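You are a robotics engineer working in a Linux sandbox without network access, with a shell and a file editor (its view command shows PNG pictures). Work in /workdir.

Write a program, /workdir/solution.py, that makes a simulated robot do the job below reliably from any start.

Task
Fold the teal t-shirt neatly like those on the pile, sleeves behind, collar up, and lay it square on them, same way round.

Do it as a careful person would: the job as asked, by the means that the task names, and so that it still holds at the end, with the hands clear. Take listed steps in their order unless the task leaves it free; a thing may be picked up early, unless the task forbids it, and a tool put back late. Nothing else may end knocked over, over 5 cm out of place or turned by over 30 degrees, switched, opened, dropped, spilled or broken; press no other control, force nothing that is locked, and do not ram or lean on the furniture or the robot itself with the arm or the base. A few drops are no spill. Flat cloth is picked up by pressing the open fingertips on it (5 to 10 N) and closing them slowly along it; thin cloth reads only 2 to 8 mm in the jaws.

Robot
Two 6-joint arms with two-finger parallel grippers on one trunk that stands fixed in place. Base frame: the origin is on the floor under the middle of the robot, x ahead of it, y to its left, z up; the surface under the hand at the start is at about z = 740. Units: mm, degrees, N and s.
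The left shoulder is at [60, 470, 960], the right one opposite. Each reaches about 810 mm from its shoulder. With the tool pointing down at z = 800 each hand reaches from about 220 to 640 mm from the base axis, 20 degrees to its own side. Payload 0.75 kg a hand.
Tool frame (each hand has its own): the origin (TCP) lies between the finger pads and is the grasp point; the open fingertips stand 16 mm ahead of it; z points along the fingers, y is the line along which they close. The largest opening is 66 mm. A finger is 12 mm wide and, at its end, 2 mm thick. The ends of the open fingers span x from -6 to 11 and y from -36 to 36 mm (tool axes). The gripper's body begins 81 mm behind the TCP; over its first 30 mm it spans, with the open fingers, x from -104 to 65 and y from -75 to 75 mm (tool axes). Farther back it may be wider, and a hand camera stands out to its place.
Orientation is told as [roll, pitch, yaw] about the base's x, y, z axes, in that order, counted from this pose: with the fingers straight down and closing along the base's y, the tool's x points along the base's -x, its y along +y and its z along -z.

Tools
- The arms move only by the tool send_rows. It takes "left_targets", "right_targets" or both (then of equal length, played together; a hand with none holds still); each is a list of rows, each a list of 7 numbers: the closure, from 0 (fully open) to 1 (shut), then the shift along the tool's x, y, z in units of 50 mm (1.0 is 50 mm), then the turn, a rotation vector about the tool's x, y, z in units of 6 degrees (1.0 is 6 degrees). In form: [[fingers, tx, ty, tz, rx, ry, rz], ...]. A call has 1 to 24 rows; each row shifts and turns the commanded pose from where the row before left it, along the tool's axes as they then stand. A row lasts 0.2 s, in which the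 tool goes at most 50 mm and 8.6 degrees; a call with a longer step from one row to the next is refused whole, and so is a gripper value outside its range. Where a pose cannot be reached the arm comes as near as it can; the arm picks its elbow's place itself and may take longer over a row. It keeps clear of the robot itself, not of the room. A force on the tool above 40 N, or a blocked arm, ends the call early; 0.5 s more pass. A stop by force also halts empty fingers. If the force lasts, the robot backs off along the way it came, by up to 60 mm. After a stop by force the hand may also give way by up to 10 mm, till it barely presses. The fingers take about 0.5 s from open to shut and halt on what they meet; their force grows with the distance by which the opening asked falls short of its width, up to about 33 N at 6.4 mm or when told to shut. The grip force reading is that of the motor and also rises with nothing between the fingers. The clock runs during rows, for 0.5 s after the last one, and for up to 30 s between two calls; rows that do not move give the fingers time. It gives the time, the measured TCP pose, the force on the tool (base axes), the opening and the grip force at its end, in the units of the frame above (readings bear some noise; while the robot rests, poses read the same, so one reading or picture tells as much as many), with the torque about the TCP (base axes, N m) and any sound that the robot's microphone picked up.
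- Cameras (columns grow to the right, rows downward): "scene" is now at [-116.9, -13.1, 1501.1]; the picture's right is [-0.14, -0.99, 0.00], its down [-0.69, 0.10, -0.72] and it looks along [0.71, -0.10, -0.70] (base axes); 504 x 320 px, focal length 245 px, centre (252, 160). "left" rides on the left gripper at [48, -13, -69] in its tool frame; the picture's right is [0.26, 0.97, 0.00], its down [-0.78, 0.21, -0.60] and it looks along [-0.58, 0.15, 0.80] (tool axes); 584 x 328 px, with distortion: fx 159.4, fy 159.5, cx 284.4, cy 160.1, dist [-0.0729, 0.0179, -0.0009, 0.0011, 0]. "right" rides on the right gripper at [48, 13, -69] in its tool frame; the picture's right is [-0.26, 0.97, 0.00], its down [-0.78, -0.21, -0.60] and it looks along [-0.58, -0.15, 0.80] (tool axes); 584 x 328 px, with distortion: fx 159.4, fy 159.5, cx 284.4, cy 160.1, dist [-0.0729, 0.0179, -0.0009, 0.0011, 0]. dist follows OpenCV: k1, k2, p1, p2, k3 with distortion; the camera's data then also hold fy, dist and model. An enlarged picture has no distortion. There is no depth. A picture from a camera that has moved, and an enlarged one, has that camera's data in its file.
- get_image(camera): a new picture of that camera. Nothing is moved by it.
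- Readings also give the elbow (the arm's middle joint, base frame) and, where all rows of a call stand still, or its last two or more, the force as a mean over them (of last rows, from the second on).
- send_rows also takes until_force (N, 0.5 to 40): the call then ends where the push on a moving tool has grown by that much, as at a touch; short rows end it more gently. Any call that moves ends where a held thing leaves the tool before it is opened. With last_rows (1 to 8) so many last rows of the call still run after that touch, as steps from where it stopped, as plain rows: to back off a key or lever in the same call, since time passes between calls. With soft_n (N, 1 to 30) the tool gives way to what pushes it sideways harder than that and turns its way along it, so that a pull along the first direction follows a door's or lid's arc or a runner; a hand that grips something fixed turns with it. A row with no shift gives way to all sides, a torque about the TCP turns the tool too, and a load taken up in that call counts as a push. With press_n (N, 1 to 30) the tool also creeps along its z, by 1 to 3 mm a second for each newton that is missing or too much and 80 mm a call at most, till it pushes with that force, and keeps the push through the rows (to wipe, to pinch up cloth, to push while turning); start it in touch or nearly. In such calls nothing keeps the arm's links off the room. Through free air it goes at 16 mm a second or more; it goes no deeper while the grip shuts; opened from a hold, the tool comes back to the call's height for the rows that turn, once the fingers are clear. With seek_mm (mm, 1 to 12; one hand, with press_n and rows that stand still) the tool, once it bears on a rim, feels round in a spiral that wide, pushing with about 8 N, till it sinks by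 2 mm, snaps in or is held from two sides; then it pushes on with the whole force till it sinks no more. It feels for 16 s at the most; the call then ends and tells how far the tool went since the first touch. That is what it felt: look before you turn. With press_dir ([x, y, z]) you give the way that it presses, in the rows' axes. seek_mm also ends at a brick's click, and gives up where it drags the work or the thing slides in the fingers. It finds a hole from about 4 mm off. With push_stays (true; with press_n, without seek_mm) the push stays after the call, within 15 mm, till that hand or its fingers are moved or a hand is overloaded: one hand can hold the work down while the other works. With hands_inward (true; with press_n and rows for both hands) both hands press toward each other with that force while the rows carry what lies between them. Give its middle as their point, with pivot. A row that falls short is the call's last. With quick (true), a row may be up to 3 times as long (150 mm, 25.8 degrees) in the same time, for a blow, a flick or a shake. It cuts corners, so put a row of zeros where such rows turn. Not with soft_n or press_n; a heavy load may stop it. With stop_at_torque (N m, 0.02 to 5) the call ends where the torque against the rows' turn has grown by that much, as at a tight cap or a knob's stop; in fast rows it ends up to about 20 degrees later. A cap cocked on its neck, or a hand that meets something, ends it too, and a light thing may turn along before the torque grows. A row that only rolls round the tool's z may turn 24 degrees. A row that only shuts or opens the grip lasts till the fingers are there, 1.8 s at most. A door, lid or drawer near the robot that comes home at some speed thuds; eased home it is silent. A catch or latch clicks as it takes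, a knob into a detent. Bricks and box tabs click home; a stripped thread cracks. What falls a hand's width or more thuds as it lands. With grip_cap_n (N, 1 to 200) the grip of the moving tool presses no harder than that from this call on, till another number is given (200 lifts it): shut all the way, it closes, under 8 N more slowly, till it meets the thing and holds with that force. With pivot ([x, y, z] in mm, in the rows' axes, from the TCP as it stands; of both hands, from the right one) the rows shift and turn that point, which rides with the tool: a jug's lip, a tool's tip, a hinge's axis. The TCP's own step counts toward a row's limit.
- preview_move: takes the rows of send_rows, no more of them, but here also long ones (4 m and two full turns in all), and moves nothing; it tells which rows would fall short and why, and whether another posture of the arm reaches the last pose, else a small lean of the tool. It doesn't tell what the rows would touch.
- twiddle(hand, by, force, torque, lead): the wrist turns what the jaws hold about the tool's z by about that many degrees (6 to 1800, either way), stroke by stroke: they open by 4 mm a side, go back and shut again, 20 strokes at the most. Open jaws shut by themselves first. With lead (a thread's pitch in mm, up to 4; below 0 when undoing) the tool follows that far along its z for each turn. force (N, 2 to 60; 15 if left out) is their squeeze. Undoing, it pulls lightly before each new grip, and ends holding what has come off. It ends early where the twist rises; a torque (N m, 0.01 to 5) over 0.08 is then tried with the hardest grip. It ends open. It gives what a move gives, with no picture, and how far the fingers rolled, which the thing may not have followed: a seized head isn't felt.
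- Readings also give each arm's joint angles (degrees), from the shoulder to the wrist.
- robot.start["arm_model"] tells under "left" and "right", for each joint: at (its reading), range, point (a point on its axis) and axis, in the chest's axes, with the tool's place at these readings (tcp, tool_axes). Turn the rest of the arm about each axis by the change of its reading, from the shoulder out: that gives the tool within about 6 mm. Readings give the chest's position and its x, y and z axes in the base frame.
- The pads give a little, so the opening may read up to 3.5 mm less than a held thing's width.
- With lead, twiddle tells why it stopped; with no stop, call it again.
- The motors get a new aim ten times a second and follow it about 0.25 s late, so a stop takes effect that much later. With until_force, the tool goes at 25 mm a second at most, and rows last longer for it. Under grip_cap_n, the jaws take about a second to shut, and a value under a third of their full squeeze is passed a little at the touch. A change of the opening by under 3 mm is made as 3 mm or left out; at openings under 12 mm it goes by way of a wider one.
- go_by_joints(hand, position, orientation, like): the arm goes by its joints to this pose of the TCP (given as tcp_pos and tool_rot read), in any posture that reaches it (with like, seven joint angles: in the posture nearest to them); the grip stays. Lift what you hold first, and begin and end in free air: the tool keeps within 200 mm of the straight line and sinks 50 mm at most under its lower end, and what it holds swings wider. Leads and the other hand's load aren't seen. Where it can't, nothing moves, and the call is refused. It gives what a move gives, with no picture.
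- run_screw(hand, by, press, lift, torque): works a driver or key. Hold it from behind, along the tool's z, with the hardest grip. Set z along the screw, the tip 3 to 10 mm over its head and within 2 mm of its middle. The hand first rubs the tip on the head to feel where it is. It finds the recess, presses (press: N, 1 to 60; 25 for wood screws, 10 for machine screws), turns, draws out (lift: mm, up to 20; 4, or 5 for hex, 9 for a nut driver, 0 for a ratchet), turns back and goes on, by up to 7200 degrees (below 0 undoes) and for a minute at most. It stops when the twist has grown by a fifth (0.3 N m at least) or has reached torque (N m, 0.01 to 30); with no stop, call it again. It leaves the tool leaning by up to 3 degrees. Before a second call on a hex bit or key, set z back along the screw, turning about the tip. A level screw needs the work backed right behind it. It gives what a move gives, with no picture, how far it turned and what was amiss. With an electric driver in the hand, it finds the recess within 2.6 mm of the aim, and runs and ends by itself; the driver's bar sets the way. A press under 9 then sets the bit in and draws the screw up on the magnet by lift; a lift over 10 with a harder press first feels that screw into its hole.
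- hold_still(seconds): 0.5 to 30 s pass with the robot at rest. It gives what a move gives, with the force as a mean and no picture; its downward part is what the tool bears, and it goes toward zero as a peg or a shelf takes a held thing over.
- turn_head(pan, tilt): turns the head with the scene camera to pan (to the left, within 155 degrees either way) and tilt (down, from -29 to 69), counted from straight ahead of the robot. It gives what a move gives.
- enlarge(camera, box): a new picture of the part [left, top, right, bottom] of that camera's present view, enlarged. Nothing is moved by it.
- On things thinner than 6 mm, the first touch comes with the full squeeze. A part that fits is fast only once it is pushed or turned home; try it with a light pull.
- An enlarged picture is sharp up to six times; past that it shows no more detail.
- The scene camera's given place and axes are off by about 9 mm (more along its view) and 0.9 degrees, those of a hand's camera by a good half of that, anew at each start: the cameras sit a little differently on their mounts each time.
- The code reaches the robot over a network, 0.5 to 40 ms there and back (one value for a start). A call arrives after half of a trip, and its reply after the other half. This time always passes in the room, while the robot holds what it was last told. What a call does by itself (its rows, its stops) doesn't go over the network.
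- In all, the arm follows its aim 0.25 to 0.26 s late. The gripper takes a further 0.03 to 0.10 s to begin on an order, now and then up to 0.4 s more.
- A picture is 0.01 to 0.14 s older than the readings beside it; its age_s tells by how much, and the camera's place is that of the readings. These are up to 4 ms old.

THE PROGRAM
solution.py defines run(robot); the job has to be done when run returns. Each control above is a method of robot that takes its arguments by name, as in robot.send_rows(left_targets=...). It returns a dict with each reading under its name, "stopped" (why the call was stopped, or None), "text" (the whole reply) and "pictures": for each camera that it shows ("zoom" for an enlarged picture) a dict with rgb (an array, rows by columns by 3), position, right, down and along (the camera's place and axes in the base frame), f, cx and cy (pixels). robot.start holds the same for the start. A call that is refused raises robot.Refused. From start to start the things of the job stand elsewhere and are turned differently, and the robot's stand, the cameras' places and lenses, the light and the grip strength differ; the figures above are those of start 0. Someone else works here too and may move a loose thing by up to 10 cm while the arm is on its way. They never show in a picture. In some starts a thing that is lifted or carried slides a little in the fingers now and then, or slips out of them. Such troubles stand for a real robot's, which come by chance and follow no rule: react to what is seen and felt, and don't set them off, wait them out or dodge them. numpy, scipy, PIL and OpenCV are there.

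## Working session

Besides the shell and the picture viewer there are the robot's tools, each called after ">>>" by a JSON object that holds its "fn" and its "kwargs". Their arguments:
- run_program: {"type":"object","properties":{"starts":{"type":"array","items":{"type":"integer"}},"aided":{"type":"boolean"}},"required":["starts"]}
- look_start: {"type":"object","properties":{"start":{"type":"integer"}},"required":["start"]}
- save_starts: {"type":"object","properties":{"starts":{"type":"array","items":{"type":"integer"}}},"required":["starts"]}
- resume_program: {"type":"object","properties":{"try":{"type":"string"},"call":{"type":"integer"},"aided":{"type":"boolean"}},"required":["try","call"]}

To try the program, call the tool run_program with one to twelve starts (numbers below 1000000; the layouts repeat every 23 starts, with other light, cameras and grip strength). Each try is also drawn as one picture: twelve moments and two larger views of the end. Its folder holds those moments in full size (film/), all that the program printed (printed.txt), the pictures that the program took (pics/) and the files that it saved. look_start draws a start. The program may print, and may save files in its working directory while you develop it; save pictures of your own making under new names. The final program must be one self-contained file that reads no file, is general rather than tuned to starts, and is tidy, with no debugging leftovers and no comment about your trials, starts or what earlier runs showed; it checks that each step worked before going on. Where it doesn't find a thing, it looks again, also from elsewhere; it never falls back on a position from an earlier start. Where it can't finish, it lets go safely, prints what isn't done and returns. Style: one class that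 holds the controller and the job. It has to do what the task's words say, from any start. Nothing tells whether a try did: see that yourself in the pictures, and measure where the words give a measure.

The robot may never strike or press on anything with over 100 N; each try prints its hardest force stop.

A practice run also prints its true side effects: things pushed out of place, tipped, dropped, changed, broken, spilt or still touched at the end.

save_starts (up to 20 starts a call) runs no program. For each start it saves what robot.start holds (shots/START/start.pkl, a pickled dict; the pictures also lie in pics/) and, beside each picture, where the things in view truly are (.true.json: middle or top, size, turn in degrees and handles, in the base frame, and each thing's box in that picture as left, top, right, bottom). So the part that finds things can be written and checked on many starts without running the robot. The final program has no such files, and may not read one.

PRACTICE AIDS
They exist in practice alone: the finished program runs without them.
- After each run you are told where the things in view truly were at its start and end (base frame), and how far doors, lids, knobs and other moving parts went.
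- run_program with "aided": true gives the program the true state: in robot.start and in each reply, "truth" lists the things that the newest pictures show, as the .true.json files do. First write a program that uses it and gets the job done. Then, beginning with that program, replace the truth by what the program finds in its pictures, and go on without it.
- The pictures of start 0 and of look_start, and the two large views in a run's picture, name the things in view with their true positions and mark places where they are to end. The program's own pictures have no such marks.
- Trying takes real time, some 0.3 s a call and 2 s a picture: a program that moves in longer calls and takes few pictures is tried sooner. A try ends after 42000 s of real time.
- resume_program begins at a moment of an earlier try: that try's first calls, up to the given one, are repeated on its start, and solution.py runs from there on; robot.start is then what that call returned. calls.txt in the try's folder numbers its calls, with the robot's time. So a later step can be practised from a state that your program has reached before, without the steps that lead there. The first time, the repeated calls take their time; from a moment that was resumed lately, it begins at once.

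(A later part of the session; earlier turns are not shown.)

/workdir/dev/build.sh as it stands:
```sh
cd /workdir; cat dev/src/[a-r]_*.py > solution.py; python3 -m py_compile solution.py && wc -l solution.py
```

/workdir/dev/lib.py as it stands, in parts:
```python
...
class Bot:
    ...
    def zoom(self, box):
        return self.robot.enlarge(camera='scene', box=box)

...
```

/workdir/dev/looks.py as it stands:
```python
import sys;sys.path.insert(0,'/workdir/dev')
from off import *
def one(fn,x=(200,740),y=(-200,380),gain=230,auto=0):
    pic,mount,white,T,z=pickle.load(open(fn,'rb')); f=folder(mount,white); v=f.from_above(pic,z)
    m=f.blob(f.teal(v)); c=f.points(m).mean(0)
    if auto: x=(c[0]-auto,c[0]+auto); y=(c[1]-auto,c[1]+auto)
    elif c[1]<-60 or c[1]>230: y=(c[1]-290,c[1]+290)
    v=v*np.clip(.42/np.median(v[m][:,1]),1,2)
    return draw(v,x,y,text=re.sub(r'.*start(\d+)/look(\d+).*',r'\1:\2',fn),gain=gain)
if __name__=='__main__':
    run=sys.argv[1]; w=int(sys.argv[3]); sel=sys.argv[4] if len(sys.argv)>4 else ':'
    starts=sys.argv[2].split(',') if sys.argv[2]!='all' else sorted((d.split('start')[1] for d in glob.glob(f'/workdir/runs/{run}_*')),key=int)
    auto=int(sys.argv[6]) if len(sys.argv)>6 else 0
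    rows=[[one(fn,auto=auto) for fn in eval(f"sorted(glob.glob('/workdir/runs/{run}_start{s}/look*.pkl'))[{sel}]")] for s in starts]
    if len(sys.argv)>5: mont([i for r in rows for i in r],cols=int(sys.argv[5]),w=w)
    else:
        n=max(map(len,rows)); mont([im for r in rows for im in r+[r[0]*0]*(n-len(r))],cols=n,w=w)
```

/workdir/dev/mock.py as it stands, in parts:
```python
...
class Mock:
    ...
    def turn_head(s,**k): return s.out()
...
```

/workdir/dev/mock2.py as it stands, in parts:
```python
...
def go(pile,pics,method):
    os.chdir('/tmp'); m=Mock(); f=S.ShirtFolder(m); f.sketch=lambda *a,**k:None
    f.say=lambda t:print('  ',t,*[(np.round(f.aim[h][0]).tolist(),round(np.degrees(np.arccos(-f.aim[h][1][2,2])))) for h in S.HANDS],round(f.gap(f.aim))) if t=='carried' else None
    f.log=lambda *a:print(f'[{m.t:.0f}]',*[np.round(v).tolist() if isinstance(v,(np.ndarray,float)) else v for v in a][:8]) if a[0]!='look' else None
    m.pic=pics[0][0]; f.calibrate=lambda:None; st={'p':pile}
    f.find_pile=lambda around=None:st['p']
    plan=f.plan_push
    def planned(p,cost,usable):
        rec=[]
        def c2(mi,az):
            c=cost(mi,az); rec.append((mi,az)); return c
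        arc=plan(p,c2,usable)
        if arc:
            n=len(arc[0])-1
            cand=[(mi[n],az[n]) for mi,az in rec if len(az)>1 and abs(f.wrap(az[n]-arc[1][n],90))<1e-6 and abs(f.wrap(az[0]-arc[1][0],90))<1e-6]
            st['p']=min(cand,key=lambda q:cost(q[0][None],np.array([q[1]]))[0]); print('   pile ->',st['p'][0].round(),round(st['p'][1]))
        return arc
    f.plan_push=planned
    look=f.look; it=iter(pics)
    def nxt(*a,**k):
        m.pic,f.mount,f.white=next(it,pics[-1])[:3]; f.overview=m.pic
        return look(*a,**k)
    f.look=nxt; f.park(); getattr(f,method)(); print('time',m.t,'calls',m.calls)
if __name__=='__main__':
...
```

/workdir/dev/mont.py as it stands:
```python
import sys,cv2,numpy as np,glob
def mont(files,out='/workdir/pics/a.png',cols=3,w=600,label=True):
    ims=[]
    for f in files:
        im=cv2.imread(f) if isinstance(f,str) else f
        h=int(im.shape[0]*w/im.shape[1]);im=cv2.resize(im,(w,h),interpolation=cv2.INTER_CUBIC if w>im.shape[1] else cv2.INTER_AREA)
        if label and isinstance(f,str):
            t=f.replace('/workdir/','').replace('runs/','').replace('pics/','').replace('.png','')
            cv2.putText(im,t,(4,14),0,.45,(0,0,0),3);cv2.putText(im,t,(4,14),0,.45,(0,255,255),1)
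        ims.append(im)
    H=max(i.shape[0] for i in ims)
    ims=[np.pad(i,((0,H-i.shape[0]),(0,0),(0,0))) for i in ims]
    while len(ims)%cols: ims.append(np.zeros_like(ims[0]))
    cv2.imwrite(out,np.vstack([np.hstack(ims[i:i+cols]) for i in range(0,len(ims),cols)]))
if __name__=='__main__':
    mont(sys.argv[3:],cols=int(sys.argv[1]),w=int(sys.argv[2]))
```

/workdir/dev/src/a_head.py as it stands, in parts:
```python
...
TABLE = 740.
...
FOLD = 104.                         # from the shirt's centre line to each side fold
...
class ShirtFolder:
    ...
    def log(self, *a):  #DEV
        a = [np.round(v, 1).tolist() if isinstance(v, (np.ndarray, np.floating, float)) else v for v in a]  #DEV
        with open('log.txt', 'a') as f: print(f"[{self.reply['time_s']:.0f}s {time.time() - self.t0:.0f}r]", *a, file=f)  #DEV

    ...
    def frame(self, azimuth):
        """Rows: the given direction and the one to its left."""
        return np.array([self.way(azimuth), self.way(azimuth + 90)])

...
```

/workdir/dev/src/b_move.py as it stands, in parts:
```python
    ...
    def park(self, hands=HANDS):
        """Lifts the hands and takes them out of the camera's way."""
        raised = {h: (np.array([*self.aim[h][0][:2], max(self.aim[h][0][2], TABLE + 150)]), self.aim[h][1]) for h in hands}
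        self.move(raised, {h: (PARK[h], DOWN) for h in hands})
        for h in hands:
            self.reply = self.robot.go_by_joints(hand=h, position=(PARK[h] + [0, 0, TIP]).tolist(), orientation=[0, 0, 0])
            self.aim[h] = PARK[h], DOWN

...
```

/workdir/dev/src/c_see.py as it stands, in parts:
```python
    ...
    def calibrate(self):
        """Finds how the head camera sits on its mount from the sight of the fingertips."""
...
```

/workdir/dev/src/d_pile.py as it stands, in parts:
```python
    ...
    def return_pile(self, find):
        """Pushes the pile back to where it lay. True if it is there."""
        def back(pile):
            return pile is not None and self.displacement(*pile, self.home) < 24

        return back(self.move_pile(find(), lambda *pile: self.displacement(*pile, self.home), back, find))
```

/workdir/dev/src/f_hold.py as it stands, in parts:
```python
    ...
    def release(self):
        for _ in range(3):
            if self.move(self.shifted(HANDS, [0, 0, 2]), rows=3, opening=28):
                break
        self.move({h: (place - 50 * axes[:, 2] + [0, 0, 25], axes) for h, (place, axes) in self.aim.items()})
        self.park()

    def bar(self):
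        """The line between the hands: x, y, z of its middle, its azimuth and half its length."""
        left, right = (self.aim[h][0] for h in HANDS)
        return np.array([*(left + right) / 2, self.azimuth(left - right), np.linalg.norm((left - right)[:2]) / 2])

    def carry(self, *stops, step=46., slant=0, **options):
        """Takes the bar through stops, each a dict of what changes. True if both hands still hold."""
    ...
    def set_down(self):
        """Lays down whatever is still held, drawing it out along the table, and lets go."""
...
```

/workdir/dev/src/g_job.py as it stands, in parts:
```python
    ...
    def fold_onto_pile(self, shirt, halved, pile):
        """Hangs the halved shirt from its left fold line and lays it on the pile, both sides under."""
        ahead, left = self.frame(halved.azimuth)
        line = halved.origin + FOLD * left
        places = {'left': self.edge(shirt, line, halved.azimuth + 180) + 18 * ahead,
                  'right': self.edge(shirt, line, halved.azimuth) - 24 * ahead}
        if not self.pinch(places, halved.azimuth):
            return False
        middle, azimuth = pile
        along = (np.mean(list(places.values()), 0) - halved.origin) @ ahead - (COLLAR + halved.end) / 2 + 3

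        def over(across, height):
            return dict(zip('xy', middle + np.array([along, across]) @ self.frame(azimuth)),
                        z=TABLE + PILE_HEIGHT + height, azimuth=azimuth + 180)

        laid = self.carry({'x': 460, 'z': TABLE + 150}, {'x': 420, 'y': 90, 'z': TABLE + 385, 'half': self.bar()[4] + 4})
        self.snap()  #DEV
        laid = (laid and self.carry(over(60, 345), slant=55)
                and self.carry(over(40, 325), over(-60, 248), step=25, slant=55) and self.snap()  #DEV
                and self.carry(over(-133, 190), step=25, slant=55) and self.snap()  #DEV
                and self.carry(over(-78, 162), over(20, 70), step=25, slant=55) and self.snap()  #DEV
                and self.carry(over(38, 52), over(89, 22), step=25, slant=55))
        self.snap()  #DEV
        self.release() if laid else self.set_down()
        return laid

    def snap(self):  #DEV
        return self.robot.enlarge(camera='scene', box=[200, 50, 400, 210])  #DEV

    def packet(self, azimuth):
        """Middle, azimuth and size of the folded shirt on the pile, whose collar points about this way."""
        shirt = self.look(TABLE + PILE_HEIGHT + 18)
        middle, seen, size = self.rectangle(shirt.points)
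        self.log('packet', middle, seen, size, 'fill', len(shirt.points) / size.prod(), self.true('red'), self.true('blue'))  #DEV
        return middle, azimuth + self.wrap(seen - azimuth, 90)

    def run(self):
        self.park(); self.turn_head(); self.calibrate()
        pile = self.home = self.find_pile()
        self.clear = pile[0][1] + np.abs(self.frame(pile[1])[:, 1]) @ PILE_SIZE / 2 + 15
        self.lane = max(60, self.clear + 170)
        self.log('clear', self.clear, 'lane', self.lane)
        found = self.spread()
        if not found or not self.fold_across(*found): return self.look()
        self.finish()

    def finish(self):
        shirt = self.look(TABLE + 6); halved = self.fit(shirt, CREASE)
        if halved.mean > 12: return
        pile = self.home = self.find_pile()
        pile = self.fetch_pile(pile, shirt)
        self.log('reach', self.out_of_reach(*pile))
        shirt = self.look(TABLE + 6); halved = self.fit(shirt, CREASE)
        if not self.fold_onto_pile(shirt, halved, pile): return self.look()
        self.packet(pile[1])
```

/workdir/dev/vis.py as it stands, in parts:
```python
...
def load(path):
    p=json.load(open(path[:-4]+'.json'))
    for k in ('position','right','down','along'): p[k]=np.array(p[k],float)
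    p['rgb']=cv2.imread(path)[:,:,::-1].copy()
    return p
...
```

View /workdir/pics/a.png

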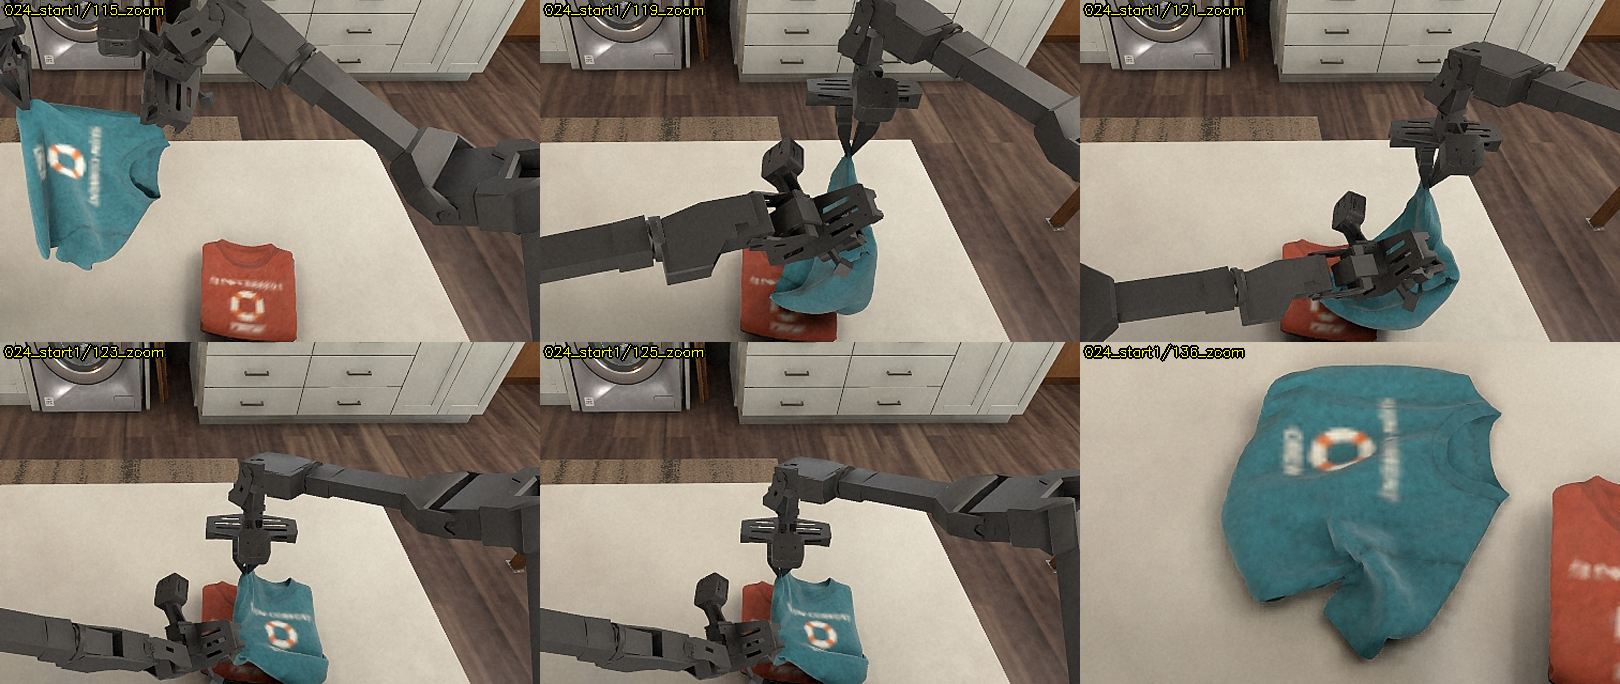

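```bash
cd /workdir; python3 - <<'P'
G='dev/src/g_job.py'
s=open(G).read()
a=s.index("        laid = self.carry({'x': 460, 'z': TABLE + 150}"); b=s.index("    def snap(")
s=s[:a]+'''        d, slant = self.variant
        laid = self.carry({'x': 460, 'z': TABLE + 150}, {'x': 420, 'y': 90, 'z': TABLE + 385, 'half': self.bar()[4] + 7})
        self.snap((170, 50, 370, 210))  #DEV
        laid = (laid and self.carry(over(60, 345))
                and self.carry(over(40, 325), over(-60, 248 + d), step=25)
                and self.carry(over(-133 - d, 190 + 2 * d), step=25) and self.snap()  #DEV
                and self.carry(over(-78 - d, 162 + 2 * d), over(20, 70 + d), step=25, slant=slant) and self.snap()  #DEV
                and self.carry(over(38, 52 + d), over(89 + d, 22), step=25, slant=slant))
        self.snap()  #DEV
        self.release() if laid else self.set_down()
        return laid

'''+s[b:]
s=s.replace("line = halved.origin + FOLD * left","line = halved.origin + (FOLD + self.variant[0]) * left")
s=s.replace("def snap(self):","def snap(self, box=(220, 90, 380, 218)):").replace("box=[200, 50, 400, 210]","box=list(box)")
s=s.replace("        self.packet(pile[1])\n","""        seen = self.packet(pile[1])
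        offset, turn = self.frame(seen[1]) @ (pile[0] - seen[0]), pile[1] - seen[1]
        self.log('offset', pile[0], pile[1], offset, turn)
        state = [pile[1]]
        def find():
            middle, azimuth = self.packet(state[0])
            state[0] = azimuth
            return middle + offset @ self.frame(azimuth), azimuth + turn
        self.log('back', self.return_pile(find))
""")
s=s.replace("        self.park(); self.turn_head(); self.calibrate()\n","""        self.variant = [(0, 0), (0, 28), (-8, 0)][int(self.robot.start['left_tcp_pos'][0] * 10) % 3]; self.log('variant', self.variant)
        self.park(); self.turn_head(); self.calibrate()
""")
open(G,'w').write(s)
P
sed -i 's/f.look=nxt; f.park();/f.look=nxt; f.variant=(0,0); f.park();/' dev/mock2.py
python3 - <<'P'
import pickle
print([int(pickle.load(open(f'/workdir/shots/{s}/start.pkl','rb'))['left_tcp_pos'][0]*10)%3 for s in range(20)])
P
python3 dev/mock2.py 2>&1 | cut -c1-160 | head -32; sh dev/build.sh
```

```text
[2, 1, 1, 2, 2, 2, 0, 1, 1, 2, 1, 2, 1, 0, 0, 1, 0, 2, 1, 2]
[5] variant (-8, 0)
[8] clear -140.0 lane 60
[8] fit [547.0, 66.0, -0.0, -290.0] mean 2.9371529 [-5, -4, -1, -4, -4, -4, 3, 0, 5, 8, 9] [4, 3, 3, 2, -1, -2, -2, -3, -3, -1, 1] [5, -3, -3, -1, 2, 5, -1, 8, 
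[8] pinch [467.0, 203.0] [467.0, -71.0] [[-90.0, 0.0], [90.0, 0.0]]
   carried ([477.0, 179.0, 1030.0], 0) ([383.0, -79.0, 1030.0], 0) 66
   carried ([488.0, 210.0, 1030.0], 0) ([372.0, -110.0, 1030.0], 0) 132
[18] taut 170.0
   carried ([597.0, -50.0, 1005.0], 58) ([263.0, -50.0, 1005.0], 0) 54
   carried ([597.0, 220.0, 752.0], 2) ([263.0, 220.0, 752.0], 38) 138
   overreach left 12 [ 300.  640. 1052.]
[34] fit [411.0, 111.0, -89.0, -82.0] mean 2.3769944 [-3, -1, 2, -4, -2, -2, 2, -3, 4, 2, 1] [-3, -2, -1, 1, 1, 2, 2, 1, 0, 0, -2] [-7, -10]
   pile -> [ 348. -177.] -15
[34] push [303.0, -345.0] [325.0, -263.0] 75.0 75.0
[46] reach -25.0
[46] fit [411.0, 111.0, -89.0, -82.0] mean 2.3769944 [-3, -1, 2, -4, -2, -2, 2, -3, 4, 2, 1] [-3, -2, -1, 1, 1, 2, 2, 1, 0, 0, -2] [-7, -10]
[46] pinch [505.0, 177.0] [509.0, 23.0] [[-89.0, 3.0], [91.0, 35.0]]
   carried ([418.0, 173.0, 1125.0], 7) ([422.0, 7.0, 1125.0], 35) 27
   carried ([273.0, -95.0, 1127.0], 39) ([434.0, -138.0, 1127.0], 20) 33
   carried ([242.0, -211.0, 1022.0], 48) ([403.0, -254.0, 1022.0], 9) 33
   carried ([225.0, -274.0, 956.0], 60) ([386.0, -317.0, 956.0], 6) 34
   carried ([263.0, -134.0, 844.0], 22) ([424.0, -177.0, 844.0], 18) 36
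   carried ([279.0, -75.0, 804.0], 18) ([440.0, -118.0, 804.0], 18) 29
[74] packet [372.0, 44.0] 90.0 [221.0, 143.0] fill 1.0 None None
[74] offset [348.0, -177.0] -15.0 [-24.0, -222.0] -15.0
[74] packet [372.0, 44.0] 90.0 [221.0, 143.0] fill 1.0 None None
   pile -> [ 323. -269.] -15
[74] push [368.0, -101.0] [346.0, -183.0] 255.0 255.0
[86] packet [372.0, 44.0] 90.0 [221.0, 143.0] fill 1.0 None None
   pile -> [ 323. -269.] -15
[86] push [368.0, -101.0] [346.0, -183.0] 255.0 255.0
[98] packet [372.0, 44.0] 90.0 [221.0, 143.0] fill 1.0 None None
   pile -> [ 323. -269.] -15
713 solution.py
```

>>> {"fn": "run_program", "kwargs": {"starts": [0,1,2,3,6,7,9,10,13,14,15,16], "aided": true}}

```text
start 0: the program ran to its end; ended at 186 s after 135 calls; force stops 1, the hardest at 46 N; side effects: crew pile was pushed out of place; picture: runs/025_start0/film.png
truly, at the start (base frame, mm): teal crew t-shirt middle [446.0, 159.0, 768.0], its own corners (two of the hem, then the upper outer ends) [[381.0, 168.0, 742.0], [421.0, 85.0, 742.0], [455.0, 63.0, 741.0], [391.0, 234.0, 741.0]], the middle of its top edge [547.0, 152.0, 742.0], 21% lying open; folded red crew t-shirt middle [342.0, -359.0, 771.0], turned -90.0 degrees; folded blue crew t-shirt middle [353.0, -367.0, 750.0], turned -92.0 degrees
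truly, at the end (base frame, mm): teal crew t-shirt middle [314.0, -357.0, 794.0], its own corners (two of the hem, then the upper outer ends) [[342.0, -281.0, 783.0], [363.0, -340.0, 783.0], [322.0, -346.0, 783.0], [371.0, -335.0, 787.0]], the middle of its top edge [377.0, -301.0, 786.0], 28% lying open; folded red crew t-shirt middle [349.0, -327.0, 771.0], turned -54.0 degrees; folded blue crew t-shirt middle [357.0, -327.0, 750.0], turned -60.0 degrees

start 1: the program ran to its end; ended at 167 s after 117 calls; force stops 0; side effects: none; picture: runs/025_start1/film.png
truly, at the start (base frame, mm): teal crew t-shirt middle [426.0, 18.0, 768.0], its own corners (two of the hem, then the upper outer ends) [[361.0, 27.0, 742.0], [400.0, -55.0, 742.0], [434.0, -78.0, 741.0], [371.0, 94.0, 741.0]], the middle of its top edge [527.0, 10.0, 742.0], 20% lying open; folded red crew t-shirt middle [323.0, -269.0, 771.0], turned -105.0 degrees; folded blue crew t-shirt middle [330.0, -280.0, 750.0], turned -108.0 degrees
truly, at the end (base frame, mm): teal crew t-shirt middle [305.0, -287.0, 791.0], its own corners (two of the hem, then the upper outer ends) [[388.0, -278.0, 783.0], [345.0, -312.0, 788.0], [344.0, -296.0, 783.0], [334.0, -302.0, 790.0]], the middle of its top edge [427.0, -294.0, 783.0], 34% lying open

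start 2: the program ran to its end; ended at 175 s after 115 calls; force stops 0; side effects: none; picture: runs/025_start2/film.png
truly, at the start (base frame, mm): teal crew t-shirt middle [351.0, 133.0, 768.0], its own corners (two of the hem, then the upper outer ends) [[290.0, 159.0, 742.0], [308.0, 68.0, 742.0], [335.0, 38.0, 741.0], [317.0, 220.0, 741.0]], the middle of its top edge [447.0, 101.0, 742.0], 20% lying open; folded red crew t-shirt middle [332.0, -241.0, 771.0], turned -121.0 degrees; folded blue crew t-shirt middle [335.0, -249.0, 750.0], turned -124.0 degrees
truly, at the end (base frame, mm): teal crew t-shirt middle [394.0, 92.0, 745.0], its own corners (two of the hem, then the upper outer ends) [[599.0, 262.0, 742.0], [626.0, -49.0, 747.0], [306.0, -73.0, 741.0], [303.0, 251.0, 742.0]], the middle of its top edge [200.0, 87.0, 742.0], 91% lying open

start 3: the program ran to its end; ended at 170 s after 118 calls; force stops 0; side effects: none; picture: runs/025_start3/film.png
truly, at the start (base frame, mm): teal crew t-shirt middle [345.0, 20.0, 768.0], its own corners (two of the hem, then the upper outer ends) [[280.0, 32.0, 742.0], [317.0, -52.0, 742.0], [350.0, -76.0, 741.0], [293.0, 98.0, 741.0]], the middle of its top edge [446.0, 10.0, 742.0], 21% lying open; folded red crew t-shirt middle [407.0, -271.0, 771.0], turned -69.0 degrees; folded blue crew t-shirt middle [420.0, -273.0, 750.0], turned -72.0 degrees
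truly, at the end (base frame, mm): teal crew t-shirt middle [402.0, -269.0, 796.0], its own corners (two of the hem, then the upper outer ends) [[452.0, -136.0, 783.0], [503.0, -228.0, 783.0], [386.0, -236.0, 782.0], [409.0, -279.0, 804.0]], the middle of its top edge [500.0, -241.0, 800.0], 29% lying open

start 6: the program ran to its end; ended at 172 s after 115 calls; force stops 0; side effects: none; picture: runs/025_start6/film.png
truly, at the start (base frame, mm): teal crew t-shirt middle [325.0, 105.0, 768.0], its own corners (two of the hem, then the upper outer ends) [[267.0, 136.0, 742.0], [277.0, 45.0, 742.0], [301.0, 11.0, 741.0], [299.0, 195.0, 741.0]], the middle of its top edge [419.0, 64.0, 742.0], 20% lying open; folded red crew t-shirt middle [446.0, -388.0, 771.0], turned -72.0 degrees; folded blue crew t-shirt middle [459.0, -388.0, 750.0], turned -74.0 degrees
truly, at the end (base frame, mm): teal crew t-shirt middle [381.0, 57.0, 745.0], its own corners (two of the hem, then the upper outer ends) [[599.0, 224.0, 751.0], [615.0, -79.0, 745.0], [296.0, -117.0, 752.0], [273.0, 238.0, 741.0]], the middle of its top edge [189.0, 42.0, 742.0], 90% lying open; folded red crew t-shirt middle [446.0, -388.0, 771.0], turned -72.0 degrees; folded blue crew t-shirt middle [459.0, -388.0, 750.0], turned -74.0 degrees

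start 7: the program ran to its end; ended at 141 s after 99 calls; force stops 0; side effects: none; picture: runs/025_start7/film.png
truly, at the start (base frame, mm): teal crew t-shirt middle [454.0, 164.0, 768.0], its own corners (two of the hem, then the upper outer ends) [[394.0, 190.0, 742.0], [410.0, 100.0, 742.0], [436.0, 69.0, 741.0], [422.0, 251.0, 741.0]], the middle of its top edge [550.0, 129.0, 742.0], 21% lying open; folded red crew t-shirt middle [369.0, -194.0, 771.0], turned -104.0 degrees; folded blue crew t-shirt middle [377.0, -206.0, 750.0], turned -106.0 degrees
truly, at the end (base frame, mm): teal crew t-shirt middle [351.0, -185.0, 794.0], its own corners (two of the hem, then the upper outer ends) [[446.0, -167.0, 783.0], [414.0, -225.0, 783.0], [368.0, -166.0, 783.0], [380.0, -201.0, 787.0]], the middle of its top edge [464.0, -224.0, 783.0], 31% lying open

start 9: the program ran to its end; ended at 164 s after 104 calls; force stops 0; side effects: none; picture: runs/025_start9/film.png
truly, at the start (base frame, mm): teal crew t-shirt middle [484.0, 153.0, 768.0], its own corners (two of the hem, then the upper outer ends) [[420.0, 167.0, 742.0], [452.0, 82.0, 742.0], [485.0, 56.0, 741.0], [436.0, 233.0, 741.0]], the middle of its top edge [585.0, 137.0, 742.0], 20% lying open; folded red crew t-shirt middle [391.0, -245.0, 771.0], turned -83.0 degrees; folded blue crew t-shirt middle [404.0, -248.0, 750.0], turned -86.0 degrees
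truly, at the end (base frame, mm): teal crew t-shirt middle [482.0, 48.0, 745.0], its own corners (two of the hem, then the upper outer ends) [[258.0, -101.0, 742.0], [261.0, 208.0, 753.0], [564.0, 211.0, 742.0], [573.0, -139.0, 749.0]], the middle of its top edge [678.0, 53.0, 742.0], 91% lying open

start 10: the program ran to its end; ended at 21 s after 34 calls; force stops 0; side effects: none; picture: runs/025_start10/film.png
truly, at the start (base frame, mm): teal crew t-shirt middle [557.0, 186.0, 768.0], its own corners (two of the hem, then the upper outer ends) [[498.0, 214.0, 742.0], [511.0, 123.0, 742.0], [537.0, 91.0, 741.0], [527.0, 274.0, 741.0]], the middle of its top edge [652.0, 149.0, 742.0], 21% lying open; folded red crew t-shirt middle [542.0, -304.0, 771.0], turned -103.0 degrees; folded blue crew t-shirt middle [550.0, -317.0, 750.0], turned -105.0 degrees
truly, at the end (base frame, mm): teal crew t-shirt middle [557.0, 186.0, 768.0], its own corners (two of the hem, then the upper outer ends) [[498.0, 214.0, 742.0], [511.0, 123.0, 742.0], [537.0, 91.0, 741.0], [527.0, 274.0, 741.0]], the middle of its top edge [652.0, 149.0, 742.0], 21% lying open; yellow wide-footed mug middle [3.0, 737.0, 772.0], turned 30.0 degrees

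start 13: the program ran to its end; ended at 160 s after 117 calls; force stops 0; side effects: crew pile was pushed out of place; crew pile was pushed out of place; crew tee is still touched; picture: runs/025_start13/film.png
truly, at the start (base frame, mm): teal crew t-shirt middle [439.0, 66.0, 768.0], its own corners (two of the hem, then the upper outer ends) [[384.0, 102.0, 742.0], [385.0, 10.0, 742.0], [406.0, -25.0, 741.0], [422.0, 158.0, 741.0]], the middle of its top edge [528.0, 16.0, 742.0], 20% lying open; folded red crew t-shirt middle [450.0, -357.0, 771.0], turned -115.0 degrees
truly, at the end (base frame, mm): teal crew t-shirt middle [293.0, -316.0, 794.0], its own corners (two of the hem, then the upper outer ends) [[413.0, -318.0, 784.0], [340.0, -387.0, 783.0], [332.0, -328.0, 782.0], [290.0, -337.0, 788.0]], the middle of its top edge [388.0, -381.0, 783.0], 30% lying open; folded blue crew t-shirt middle [355.0, -358.0, 750.0], turned -127.0 degrees; folded red crew t-shirt middle [309.0, -324.0, 771.0], turned -131.0 degrees

start 14: the program ran to its end; ended at 156 s after 105 calls; force stops 0; side effects: none; picture: runs/025_start14/film.png
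truly, at the start (base frame, mm): teal crew t-shirt middle [368.0, 125.0, 768.0], its own corners (two of the hem, then the upper outer ends) [[313.0, 161.0, 742.0], [314.0, 70.0, 742.0], [335.0, 34.0, 741.0], [351.0, 217.0, 741.0]], the middle of its top edge [457.0, 75.0, 742.0], 20% lying open; folded red crew t-shirt middle [355.0, -246.0, 771.0], turned -119.0 degrees; folded blue crew t-shirt middle [359.0, -253.0, 750.0], turned -121.0 degrees
truly, at the end (base frame, mm): teal crew t-shirt middle [391.0, 85.0, 744.0], its own corners (two of the hem, then the upper outer ends) [[618.0, 244.0, 748.0], [617.0, -69.0, 747.0], [306.0, -100.0, 741.0], [291.0, 279.0, 741.0]], the middle of its top edge [196.0, 80.0, 743.0], 94% lying open

start 15: the program ran to its end; ended at 174 s after 117 calls; force stops 0; side effects: none; picture: runs/025_start15/film.png
truly, at the start (base frame, mm): teal crew t-shirt middle [349.0, 147.0, 768.0], its own corners (two of the hem, then the upper outer ends) [[284.0, 142.0, 742.0], [340.0, 70.0, 742.0], [378.0, 54.0, 741.0], [280.0, 209.0, 741.0]], the middle of its top edge [450.0, 161.0, 742.0], 21% lying open; folded red crew t-shirt middle [420.0, -285.0, 771.0], turned -60.0 degrees; folded blue crew t-shirt middle [432.0, -290.0, 750.0], turned -63.0 degrees
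truly, at the end (base frame, mm): teal crew t-shirt middle [417.0, -298.0, 793.0], its own corners (two of the hem, then the upper outer ends) [[470.0, -202.0, 783.0], [457.0, -266.0, 785.0], [433.0, -271.0, 782.0], [438.0, -308.0, 795.0]], the middle of its top edge [501.0, -214.0, 786.0], 31% lying open

start 16: the program ran to its end; ended at 140 s after 96 calls; force stops 0; side effects: crew pile was pushed out of place; picture: runs/025_start16/film.png
truly, at the start (base frame, mm): teal crew t-shirt middle [408.0, 39.0, 768.0], its own corners (two of the hem, then the upper outer ends) [[343.0, 39.0, 742.0], [395.0, -37.0, 742.0], [431.0, -55.0, 741.0], [343.0, 106.0, 741.0]], the middle of its top edge [510.0, 47.0, 742.0], 20% lying open; folded red crew t-shirt middle [383.0, -327.0, 771.0], turned -63.0 degrees; folded blue crew t-shirt middle [396.0, -332.0, 750.0], turned -65.0 degrees
truly, at the end (base frame, mm): teal crew t-shirt middle [443.0, 148.0, 748.0], its own corners (two of the hem, then the upper outer ends) [[593.0, 30.0, 742.0], [312.0, 71.0, 742.0], [254.0, 158.0, 741.0], [634.0, 158.0, 744.0]], the middle of its top edge [440.0, 43.0, 747.0], 52% lying open
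```

```bash
cd /workdir; cat > dev/sum.py <<'P'
import sys,glob,re
run=sys.argv[1]; pat=sys.argv[2]; w=int(sys.argv[3]) if len(sys.argv)>3 else 60
only=sys.argv[4].split(',') if len(sys.argv)>4 else None
for d in sorted(glob.glob(f'/workdir/runs/{run}_*'),key=lambda d:int(d.split('start')[1])):
    s=d.split('start')[1]
    if only and s not in only: continue
    try: L=[l.strip() for l in open(d+'/log.txt') if re.search(pat,l)]
    except FileNotFoundError: continue
    print(f'{s}:',' ; '.join(re.sub(r'^\[(\d+)s \d+r\] ',r'\1 ',l).replace('.0,',',').replace(', ',',')[:w] for l in L))
P
python3 dev/sum.py 025 "variant|\] fit|reach|STOP  |back|blocked" 50
```

```text
0: 0 variant (-8,0) ; 19 fit [436.7,190.8,138.5,-119.4] mean 64.09999847 ; 50 fit [473.9,132.9,82.2,-201.9] mean 11.899999618 ; 78 fit [528.8,60.5,-0.5,-292.1] mean 2.29999995231 ; 102 STOP  ['left hand out of reach,approached as f ; 107 fit [426.5,146.4,-88.8,-87.9] mean 2.299999952 ; 122 reach -21.3 ; 122 fit [426.3,145.7,-88.8,-88.5] mean 2.200000047 ; 186 back False
1: 0 variant (0,28) ; 19 fit [458.6,66.3,42.7,-137.5] mean 70.5 [71,73,8 ; 50 fit [473.5,178.7,82.4,-203.4] mean 10.699999809 ; 79 fit [527.7,55.3,0.2,-291.1] mean 3.299999952316 ; 102 STOP  ['left hand out of reach,approached as f ; 108 fit [421.2,131.6,-91.9,-93.4] mean 2.299999952 ; 122 reach -8.2 ; 122 fit [421.6,131.7,-91.7,-93.4] mean 2.400000095 ; 128 STOP  ['right hand out of reach,approached as  ; 167 back True
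2: 0 variant (0,28) ; 18 fit [360.9,165.4,17.6,-73.2] mean 64.0999984741 ; 28 STOP  ["left hand out of reach,approached as fa ; 29 STOP  ["left hand out of reach,approached as fa ; 36 fit [378.5,127,35.2,-81.7] mean 59.599998474121 ; 68 fit [381.9,225.4,100.6,-209.5] mean 10.5 [-5,3, ; 73 STOP  ['right hand out of reach,approached as f ; 95 fit [357.9,82.9,178.9,-301.6] mean 3.9000000953 ; 122 fit [338.8,109.8,-183.6,-270.8] mean 4.0999999 ; 149 fit [347,77,-181.1,-303.7] mean 3.099999904632
3: 0 variant (-8,0) ; 19 fit [411.5,59,28,-148.8] mean 67.30000305175781 ; 54 fit [493,181.3,80.7,-207.1] mean 9.899999618530 ; 82 fit [544.4,56,-1.1,-299.9] mean 2.7999999523162 ; 110 fit [452.4,148.8,-90.2,-94.2] mean 5.5 [-13,-5 ; 126 reach -24.3 ; 126 fit [456.4,149.4,-89.6,-93.4] mean 5.300000190 ; 131 STOP  ['right hand out of reach,approached as  ; 132 STOP  ['right hand out of reach,approached as  ; 170 back True
6: 0 variant (0,0) ; 19 fit [163.7,70.8,184.9,-94.9] mean 63.2000007629 ; 27 STOP  ["left hand out of reach,approached as fa ; 28 STOP  ["left hand out of reach,approached as fa ; 36 fit [288.2,68.3,-47.7,97.8] mean 55.79999923706 ; 67 fit [372.8,111.5,100.6,-204.0] mean 12.60000038 ; 93 fit [366.3,54.2,181.9,-302.1] mean 3.5 [9,8,8,1 ; 119 fit [355.4,42.7,-180.3,-257.4] mean 8.19999980 ; 145 fit [359.8,62.3,180.8,-303.0] mean 3.599999904
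7: 0 variant (0,28) ; 19 fit [447.9,213.2,119.7,-133.9] mean 63.29999923 ; 52 fit [471.4,293.6,88.5,-209.0] mean 11.399999618 ; 57 STOP  ['right hand out of reach,approached as f ; 80 fit [532.4,103.4,-1,-289.1] mean 2.5 [-6,-6,-4, ; 104 STOP  ['left hand out of reach,approached as f ; 110 fit [426.7,137.8,-90.5,-97.2] mean 2.900000095 ; 111 reach -8.6 ; 111 fit [426.2,138.1,-90.5,-96.9] mean 2.900000095 ; 116 STOP  ['right hand out of reach,approached as  ; 141 back True
9: 0 variant (-8,0) ; 19 fit [529.2,183.6,23.3,-121.1] mean 64.800003051 ; 46 STOP  ['right hand out of reach,approached as f ; 54 fit [397.6,-0.1,-127.2,-135.0] mean 42.09999847 ; 54 fit [391,-5.9,-126.5,-145.8] mean 42.7999992370 ; 84 fit [480.5,146,90.2,-200.2] mean 7.900000095367 ; 112 fit [531.9,60.3,0.1,-293.4] mean 2.09999990463 ; 137 fit [596.4,58.5,8.1,-286.5] mean 2.70000004768
10: 0 variant (0,28) ; 19 fit [551.5,222.6,120.7,-128.6] mean 60.59999847 ; 19 fit [609.3,188.6,19.5,-104.0] mean 62.599998474 ; 19 fit [563.9,220,116.6,-122.0] mean 60.4000015258 ; 19 fit [554.9,222.5,123.7,-126.8] mean 60.70000076 ; 19 fit [544.5,238.5,114.7,-149.5] mean 62.20000076 ; 19 fit [563.2,227.9,116.2,-127.9] mean 60.70000076
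13: 0 variant (0,0) ; 18 fit [455.2,113.7,92.3,-128.3] mean 65.099998474 ; 49 fit [482.3,128.8,79.3,-204.9] mean 12.600000381 ; 76 fit [546.9,53.1,-2,-292.7] mean 2.5 [-4,-4,0,-2 ; 99 STOP  ['left hand out of reach,approached as fa ; 105 fit [437.4,145.4,-90.1,-92.1] mean 2.299999952 ; 118 reach -29.2 ; 118 fit [437.2,145.5,-90.3,-91.9] mean 2.400000095 ; 160 back False
14: 0 variant (0,0) ; 19 fit [407.3,100,-1.7,-105.6] mean 66.59999847412 ; 35 fit [369.1,164.1,101.8,-132.2] mean 64.90000152 ; 50 fit [385,130.1,-8,-98.2] mean 66.19999694824219 ; 59 STOP  ["left hand out of reach,approached as fa ; 60 STOP  ["left hand out of reach,approached as fa ; 68 fit [357.2,134.3,49.5,-60.3] mean 59.9000015258 ; 100 fit [360.2,223.7,93.1,-204.8] mean 13.30000019 ; 105 STOP  ['right hand out of reach,approached as  ; 128 fit [372.9,85.2,-181.3,-291.9] mean 3.40000009
15: 0 variant (0,28) ; 19 fit [376.4,158.5,32.6,-93.0] mean 62.2999992370 ; 24 STOP  ["left hand out of reach,approached as fa ; 55 fit [476.1,188.4,85.4,-208.0] mean 11.300000190 ; 83 fit [541.9,58.9,-0.5,-297.4] mean 3.40000009536 ; 112 fit [438.4,152.1,-88.9,-89.9] mean 3.299999952 ; 128 reach -20.1 ; 128 fit [439.2,151.7,-88.8,-90.4] mean 3.299999952 ; 134 STOP  ['right hand out of reach,approached as  ; 174 back True
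16: 0 variant (0,0) ; 19 fit [356.6,65.6,-210,-165.8] mean 67.6999969482 ; 50 fit [474.9,134.6,85.9,-207.1] mean 9.8999996185 ; 78 fit [552.5,53,-1.1,-300.8] mean 2.7999999523162 ; 102 STOP  ['left hand out of reach,approached as f ; 107 fit [441.7,154.5,-90.8,-91.4] mean 5.300000190 ; 124 reach -33.6 ; 124 fit [441.2,154.9,-90.8,-91.2] mean 5.300000190 ; 129 STOP  ['right hand out of reach,approached as 
```

```bash
cd /workdir; ls runs | tail -13 | tr '\n' ' '; python3 dev/looks.py 025 0,1,3,7,13,15,16 230 ':7' 
```

```text
024_start1 025_start0 025_start1 025_start10 025_start13 025_start14 025_start15 025_start16 025_start2 025_start3 025_start6 025_start7 025_start9 
```

View /workdir/pics/a.png

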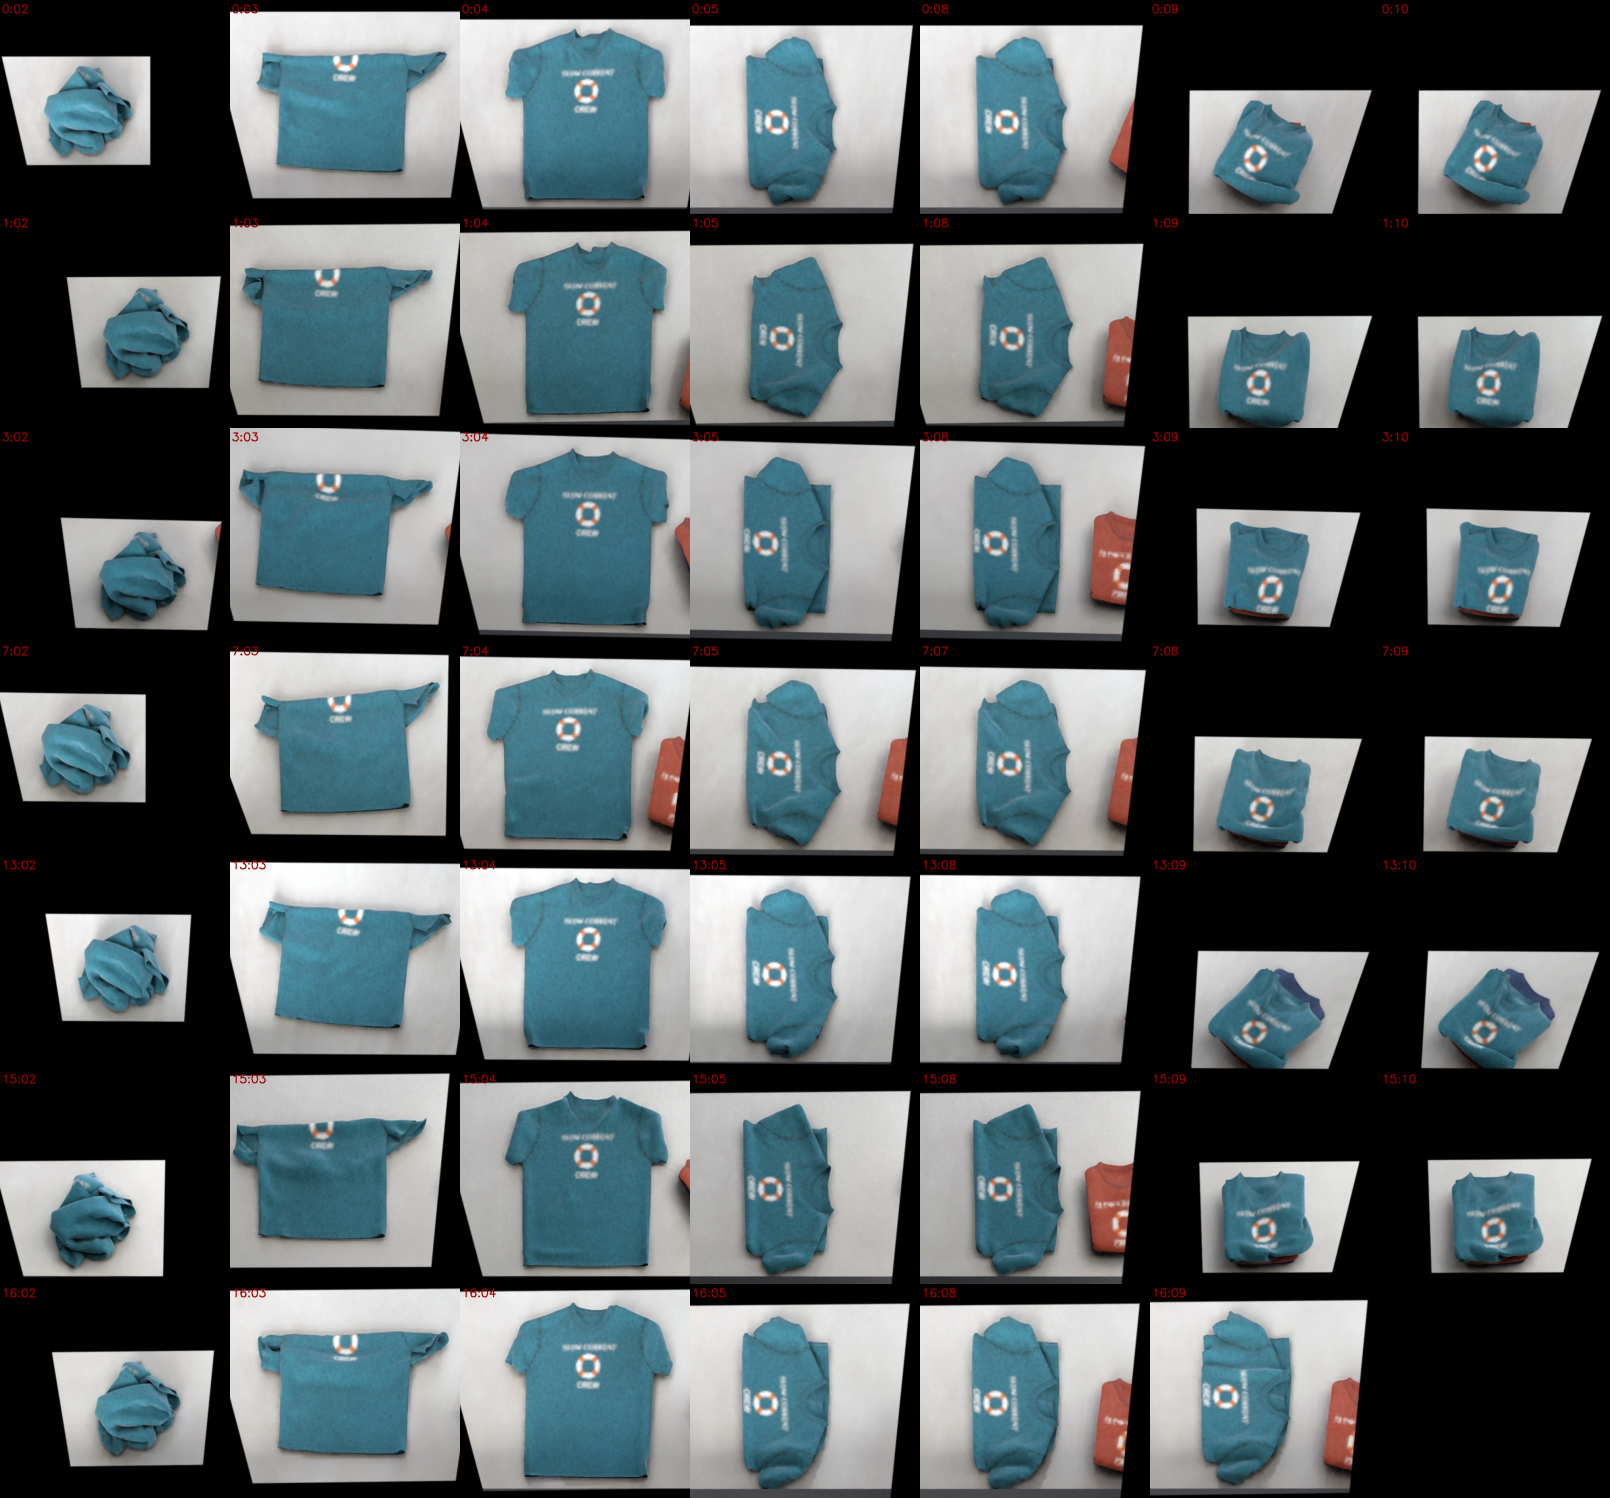

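```bash
cd /workdir; python3 - <<'P'
import sys,glob;sys.path.insert(0,'dev')
from off import *
ims=[]
for s in (0,1,3,7,13,15):
    z=sorted(glob.glob(f'runs/025_start{s}/pics/*zoom.png'))
    import json
    # the four snapshots of the lay follow the last look at the halved shirt
    sizes=[cv2.imread(p).shape[:2] for p in z]
    J=[json.load(open(p[:-4]+'.json')) for p in z]
    fs=[round(j['f']) for j in J]
    print(s,list(zip([p[-12:-9] for p in z],fs))[8:])
P
grep -h -E "pinch|carried|STOP|packet|offset|variant" runs/025_start7/log.txt | tail -14 | cut -c1-330
```

```text
0 [('046', 819), ('066', 777), ('087', 770), ('090', 818), ('101', 862), ('103', 770), ('110', 491), ('115', 613), ('117', 613), ('119', 613), ('127', 1033), ('129', 1033), ('139', 1019), ('149', 969), ('159', 994)]
1 [('045', 789), ('065', 760), ('085', 786), ('088', 805), ('099', 835), ('101', 786), ('108', 423), ('113', 528), ('115', 528), ('118', 528), ('126', 1009), ('128', 1009), ('138', 1040)]
3 [('046', 795), ('067', 743), ('088', 743), ('091', 886), ('103', 864), ('105', 743), ('112', 432), ('117', 540), ('119', 540), ('121', 540), ('129', 1152), ('131', 1152), ('141', 1048)]
7 [('048', 841), ('069', 766), ('089', 766), ('092', 835), ('094', 766), ('101', 407), ('106', 509), ('108', 509), ('111', 509), ('119', 1104), ('121', 1104)]
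13 [('045', 813), ('065', 796), ('085', 796), ('088', 963), ('099', 827), ('101', 796), ('108', 403), ('113', 504), ('115', 504), ('118', 504), ('126', 1104), ('128', 1104), ('138', 1093)]
15 [('046', 794), ('066', 762), ('086', 745), ('089', 923), ('101', 862), ('103', 745), ('110', 410), ('115', 512), ('117', 512), ('119', 512), ('127', 1170), ('129', 1150), ('139', 1008)]
[100s 1376r] carried | l [569, 216, 749] err [-2, -4, -28] F [4, -2, 0] w 3.1 g 27 | r [293, 222, 755] err [4, 2, -20] F [-2, -5, 1] w 2.8 g 26
[104s 1429r] STOP  ['left hand out of reach, approached as far as the arm can: row 5 (row 5: joint 6 at its end (1 is at the shoulder); short by 18.0 mm and 6.0 degrees)']
[111s 1440r] pinch [530.9, 216.2] [529.5, 55.2] [[-90.5, 0.0], [75.7, 42.0]]
[116s 1455r] STOP  ['right hand out of reach, approached as far as the arm can: row 2 (row 2: joint 2 at its end (1 is at the shoulder); short by 5.0 mm and 0.0 degrees)']
[119s 1504r] pinched | l [532, 216, 743] err [2, -1, 3] F [-3, 3, 8] w 6.2 g 4 | r [530, 61, 745] err [0, 5, 4] F [1, 1, 8] w 6.5 g 6
[122s 1566r] carried | l [417, 177, 1119] err [-3, -1, -6] F [-3, 2, -4] w 3.4 g 27 | r [420, 6, 1097] err [0, 4, -28] F [0, 1, -2] w 5.6 g 4
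[125s 1632r] carried | l [275, -106, 1125] err [1, 1, -8] F [1, 0, 1] w 3.1 g 27 | r [444, -145, 1138] err [0, 4, -17] F [4, 4, 2] w 4.0 g 27
[128s 1669r] carried | l [243, -222, 1024] err [-2, 1, -13] F [0, 0, 1] w 3.1 g 27 | r [416, -264, 1035] err [0, 2, -13] F [2, 3, 1] w 4.0 g 27
[129s 1689r] carried | l [230, -290, 967] err [3, 4, -19] F [-1, 6, 0] w 2.8 g 27 | r [398, -336, 974] err [0, 1, -10] F [2, 2, 1] w 4.0 g 26
[131s 1723r] carried | l [263, -140, 848] err [-1, 5, -23] F [3, -6, -1] w 2.8 g 27 | r [432, -192, 855] err [-3, -4, -7] F [-3, -2, 0] w 4.0 g 27
[133s 1760r] carried | l [279, -74, 811] err [-2, 4, -16] F [3, -4, -2] w 2.8 g 27 | r [449, -126, 802] err [-3, -4, -9] F [-4, -3, 0] w 4.0 g 27
[141s 1811r] packet [348.6, -189.5] 76.1 [220.2, 220.1] fill 0.9 None None
[141s 1811r] offset [358.0, -189.6] -14.0 [9.1, 2.1] -0.1
[141s 1812r] packet [348.4, -189.6] 76.1 [220.4, 220.3] fill 0.9 None None
```

```bash
cd /workdir; python3 - <<'P'
import sys,glob;sys.path.insert(0,'dev')
from off import *
sel={0:(110,115,117,119,127),1:(108,113,115,118,126),3:(112,117,119,121,129),7:(101,106,108,111,119),15:(110,115,117,119,127)}
ims=[]
for s,ns in sel.items():
    for n in ns:
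        im=cv2.imread(f'runs/025_start{s}/pics/{n:03d}_zoom.png'); h,w=im.shape[:2]
        if n==ns[0]: im=im[:int(h*.75),:int(w*.6)]
        elif n!=ns[-1]: im=im[int(h*.1):,int(w*.05):int(w*.75)]
        im=cv2.resize(im,(330,280)); cv2.putText(im,f'{s}:{n}',(4,20),0,.7,(0,255,255),2); ims.append(im)
mont(ims,cols=5,w=330)
P
```

```text
(no output)
```

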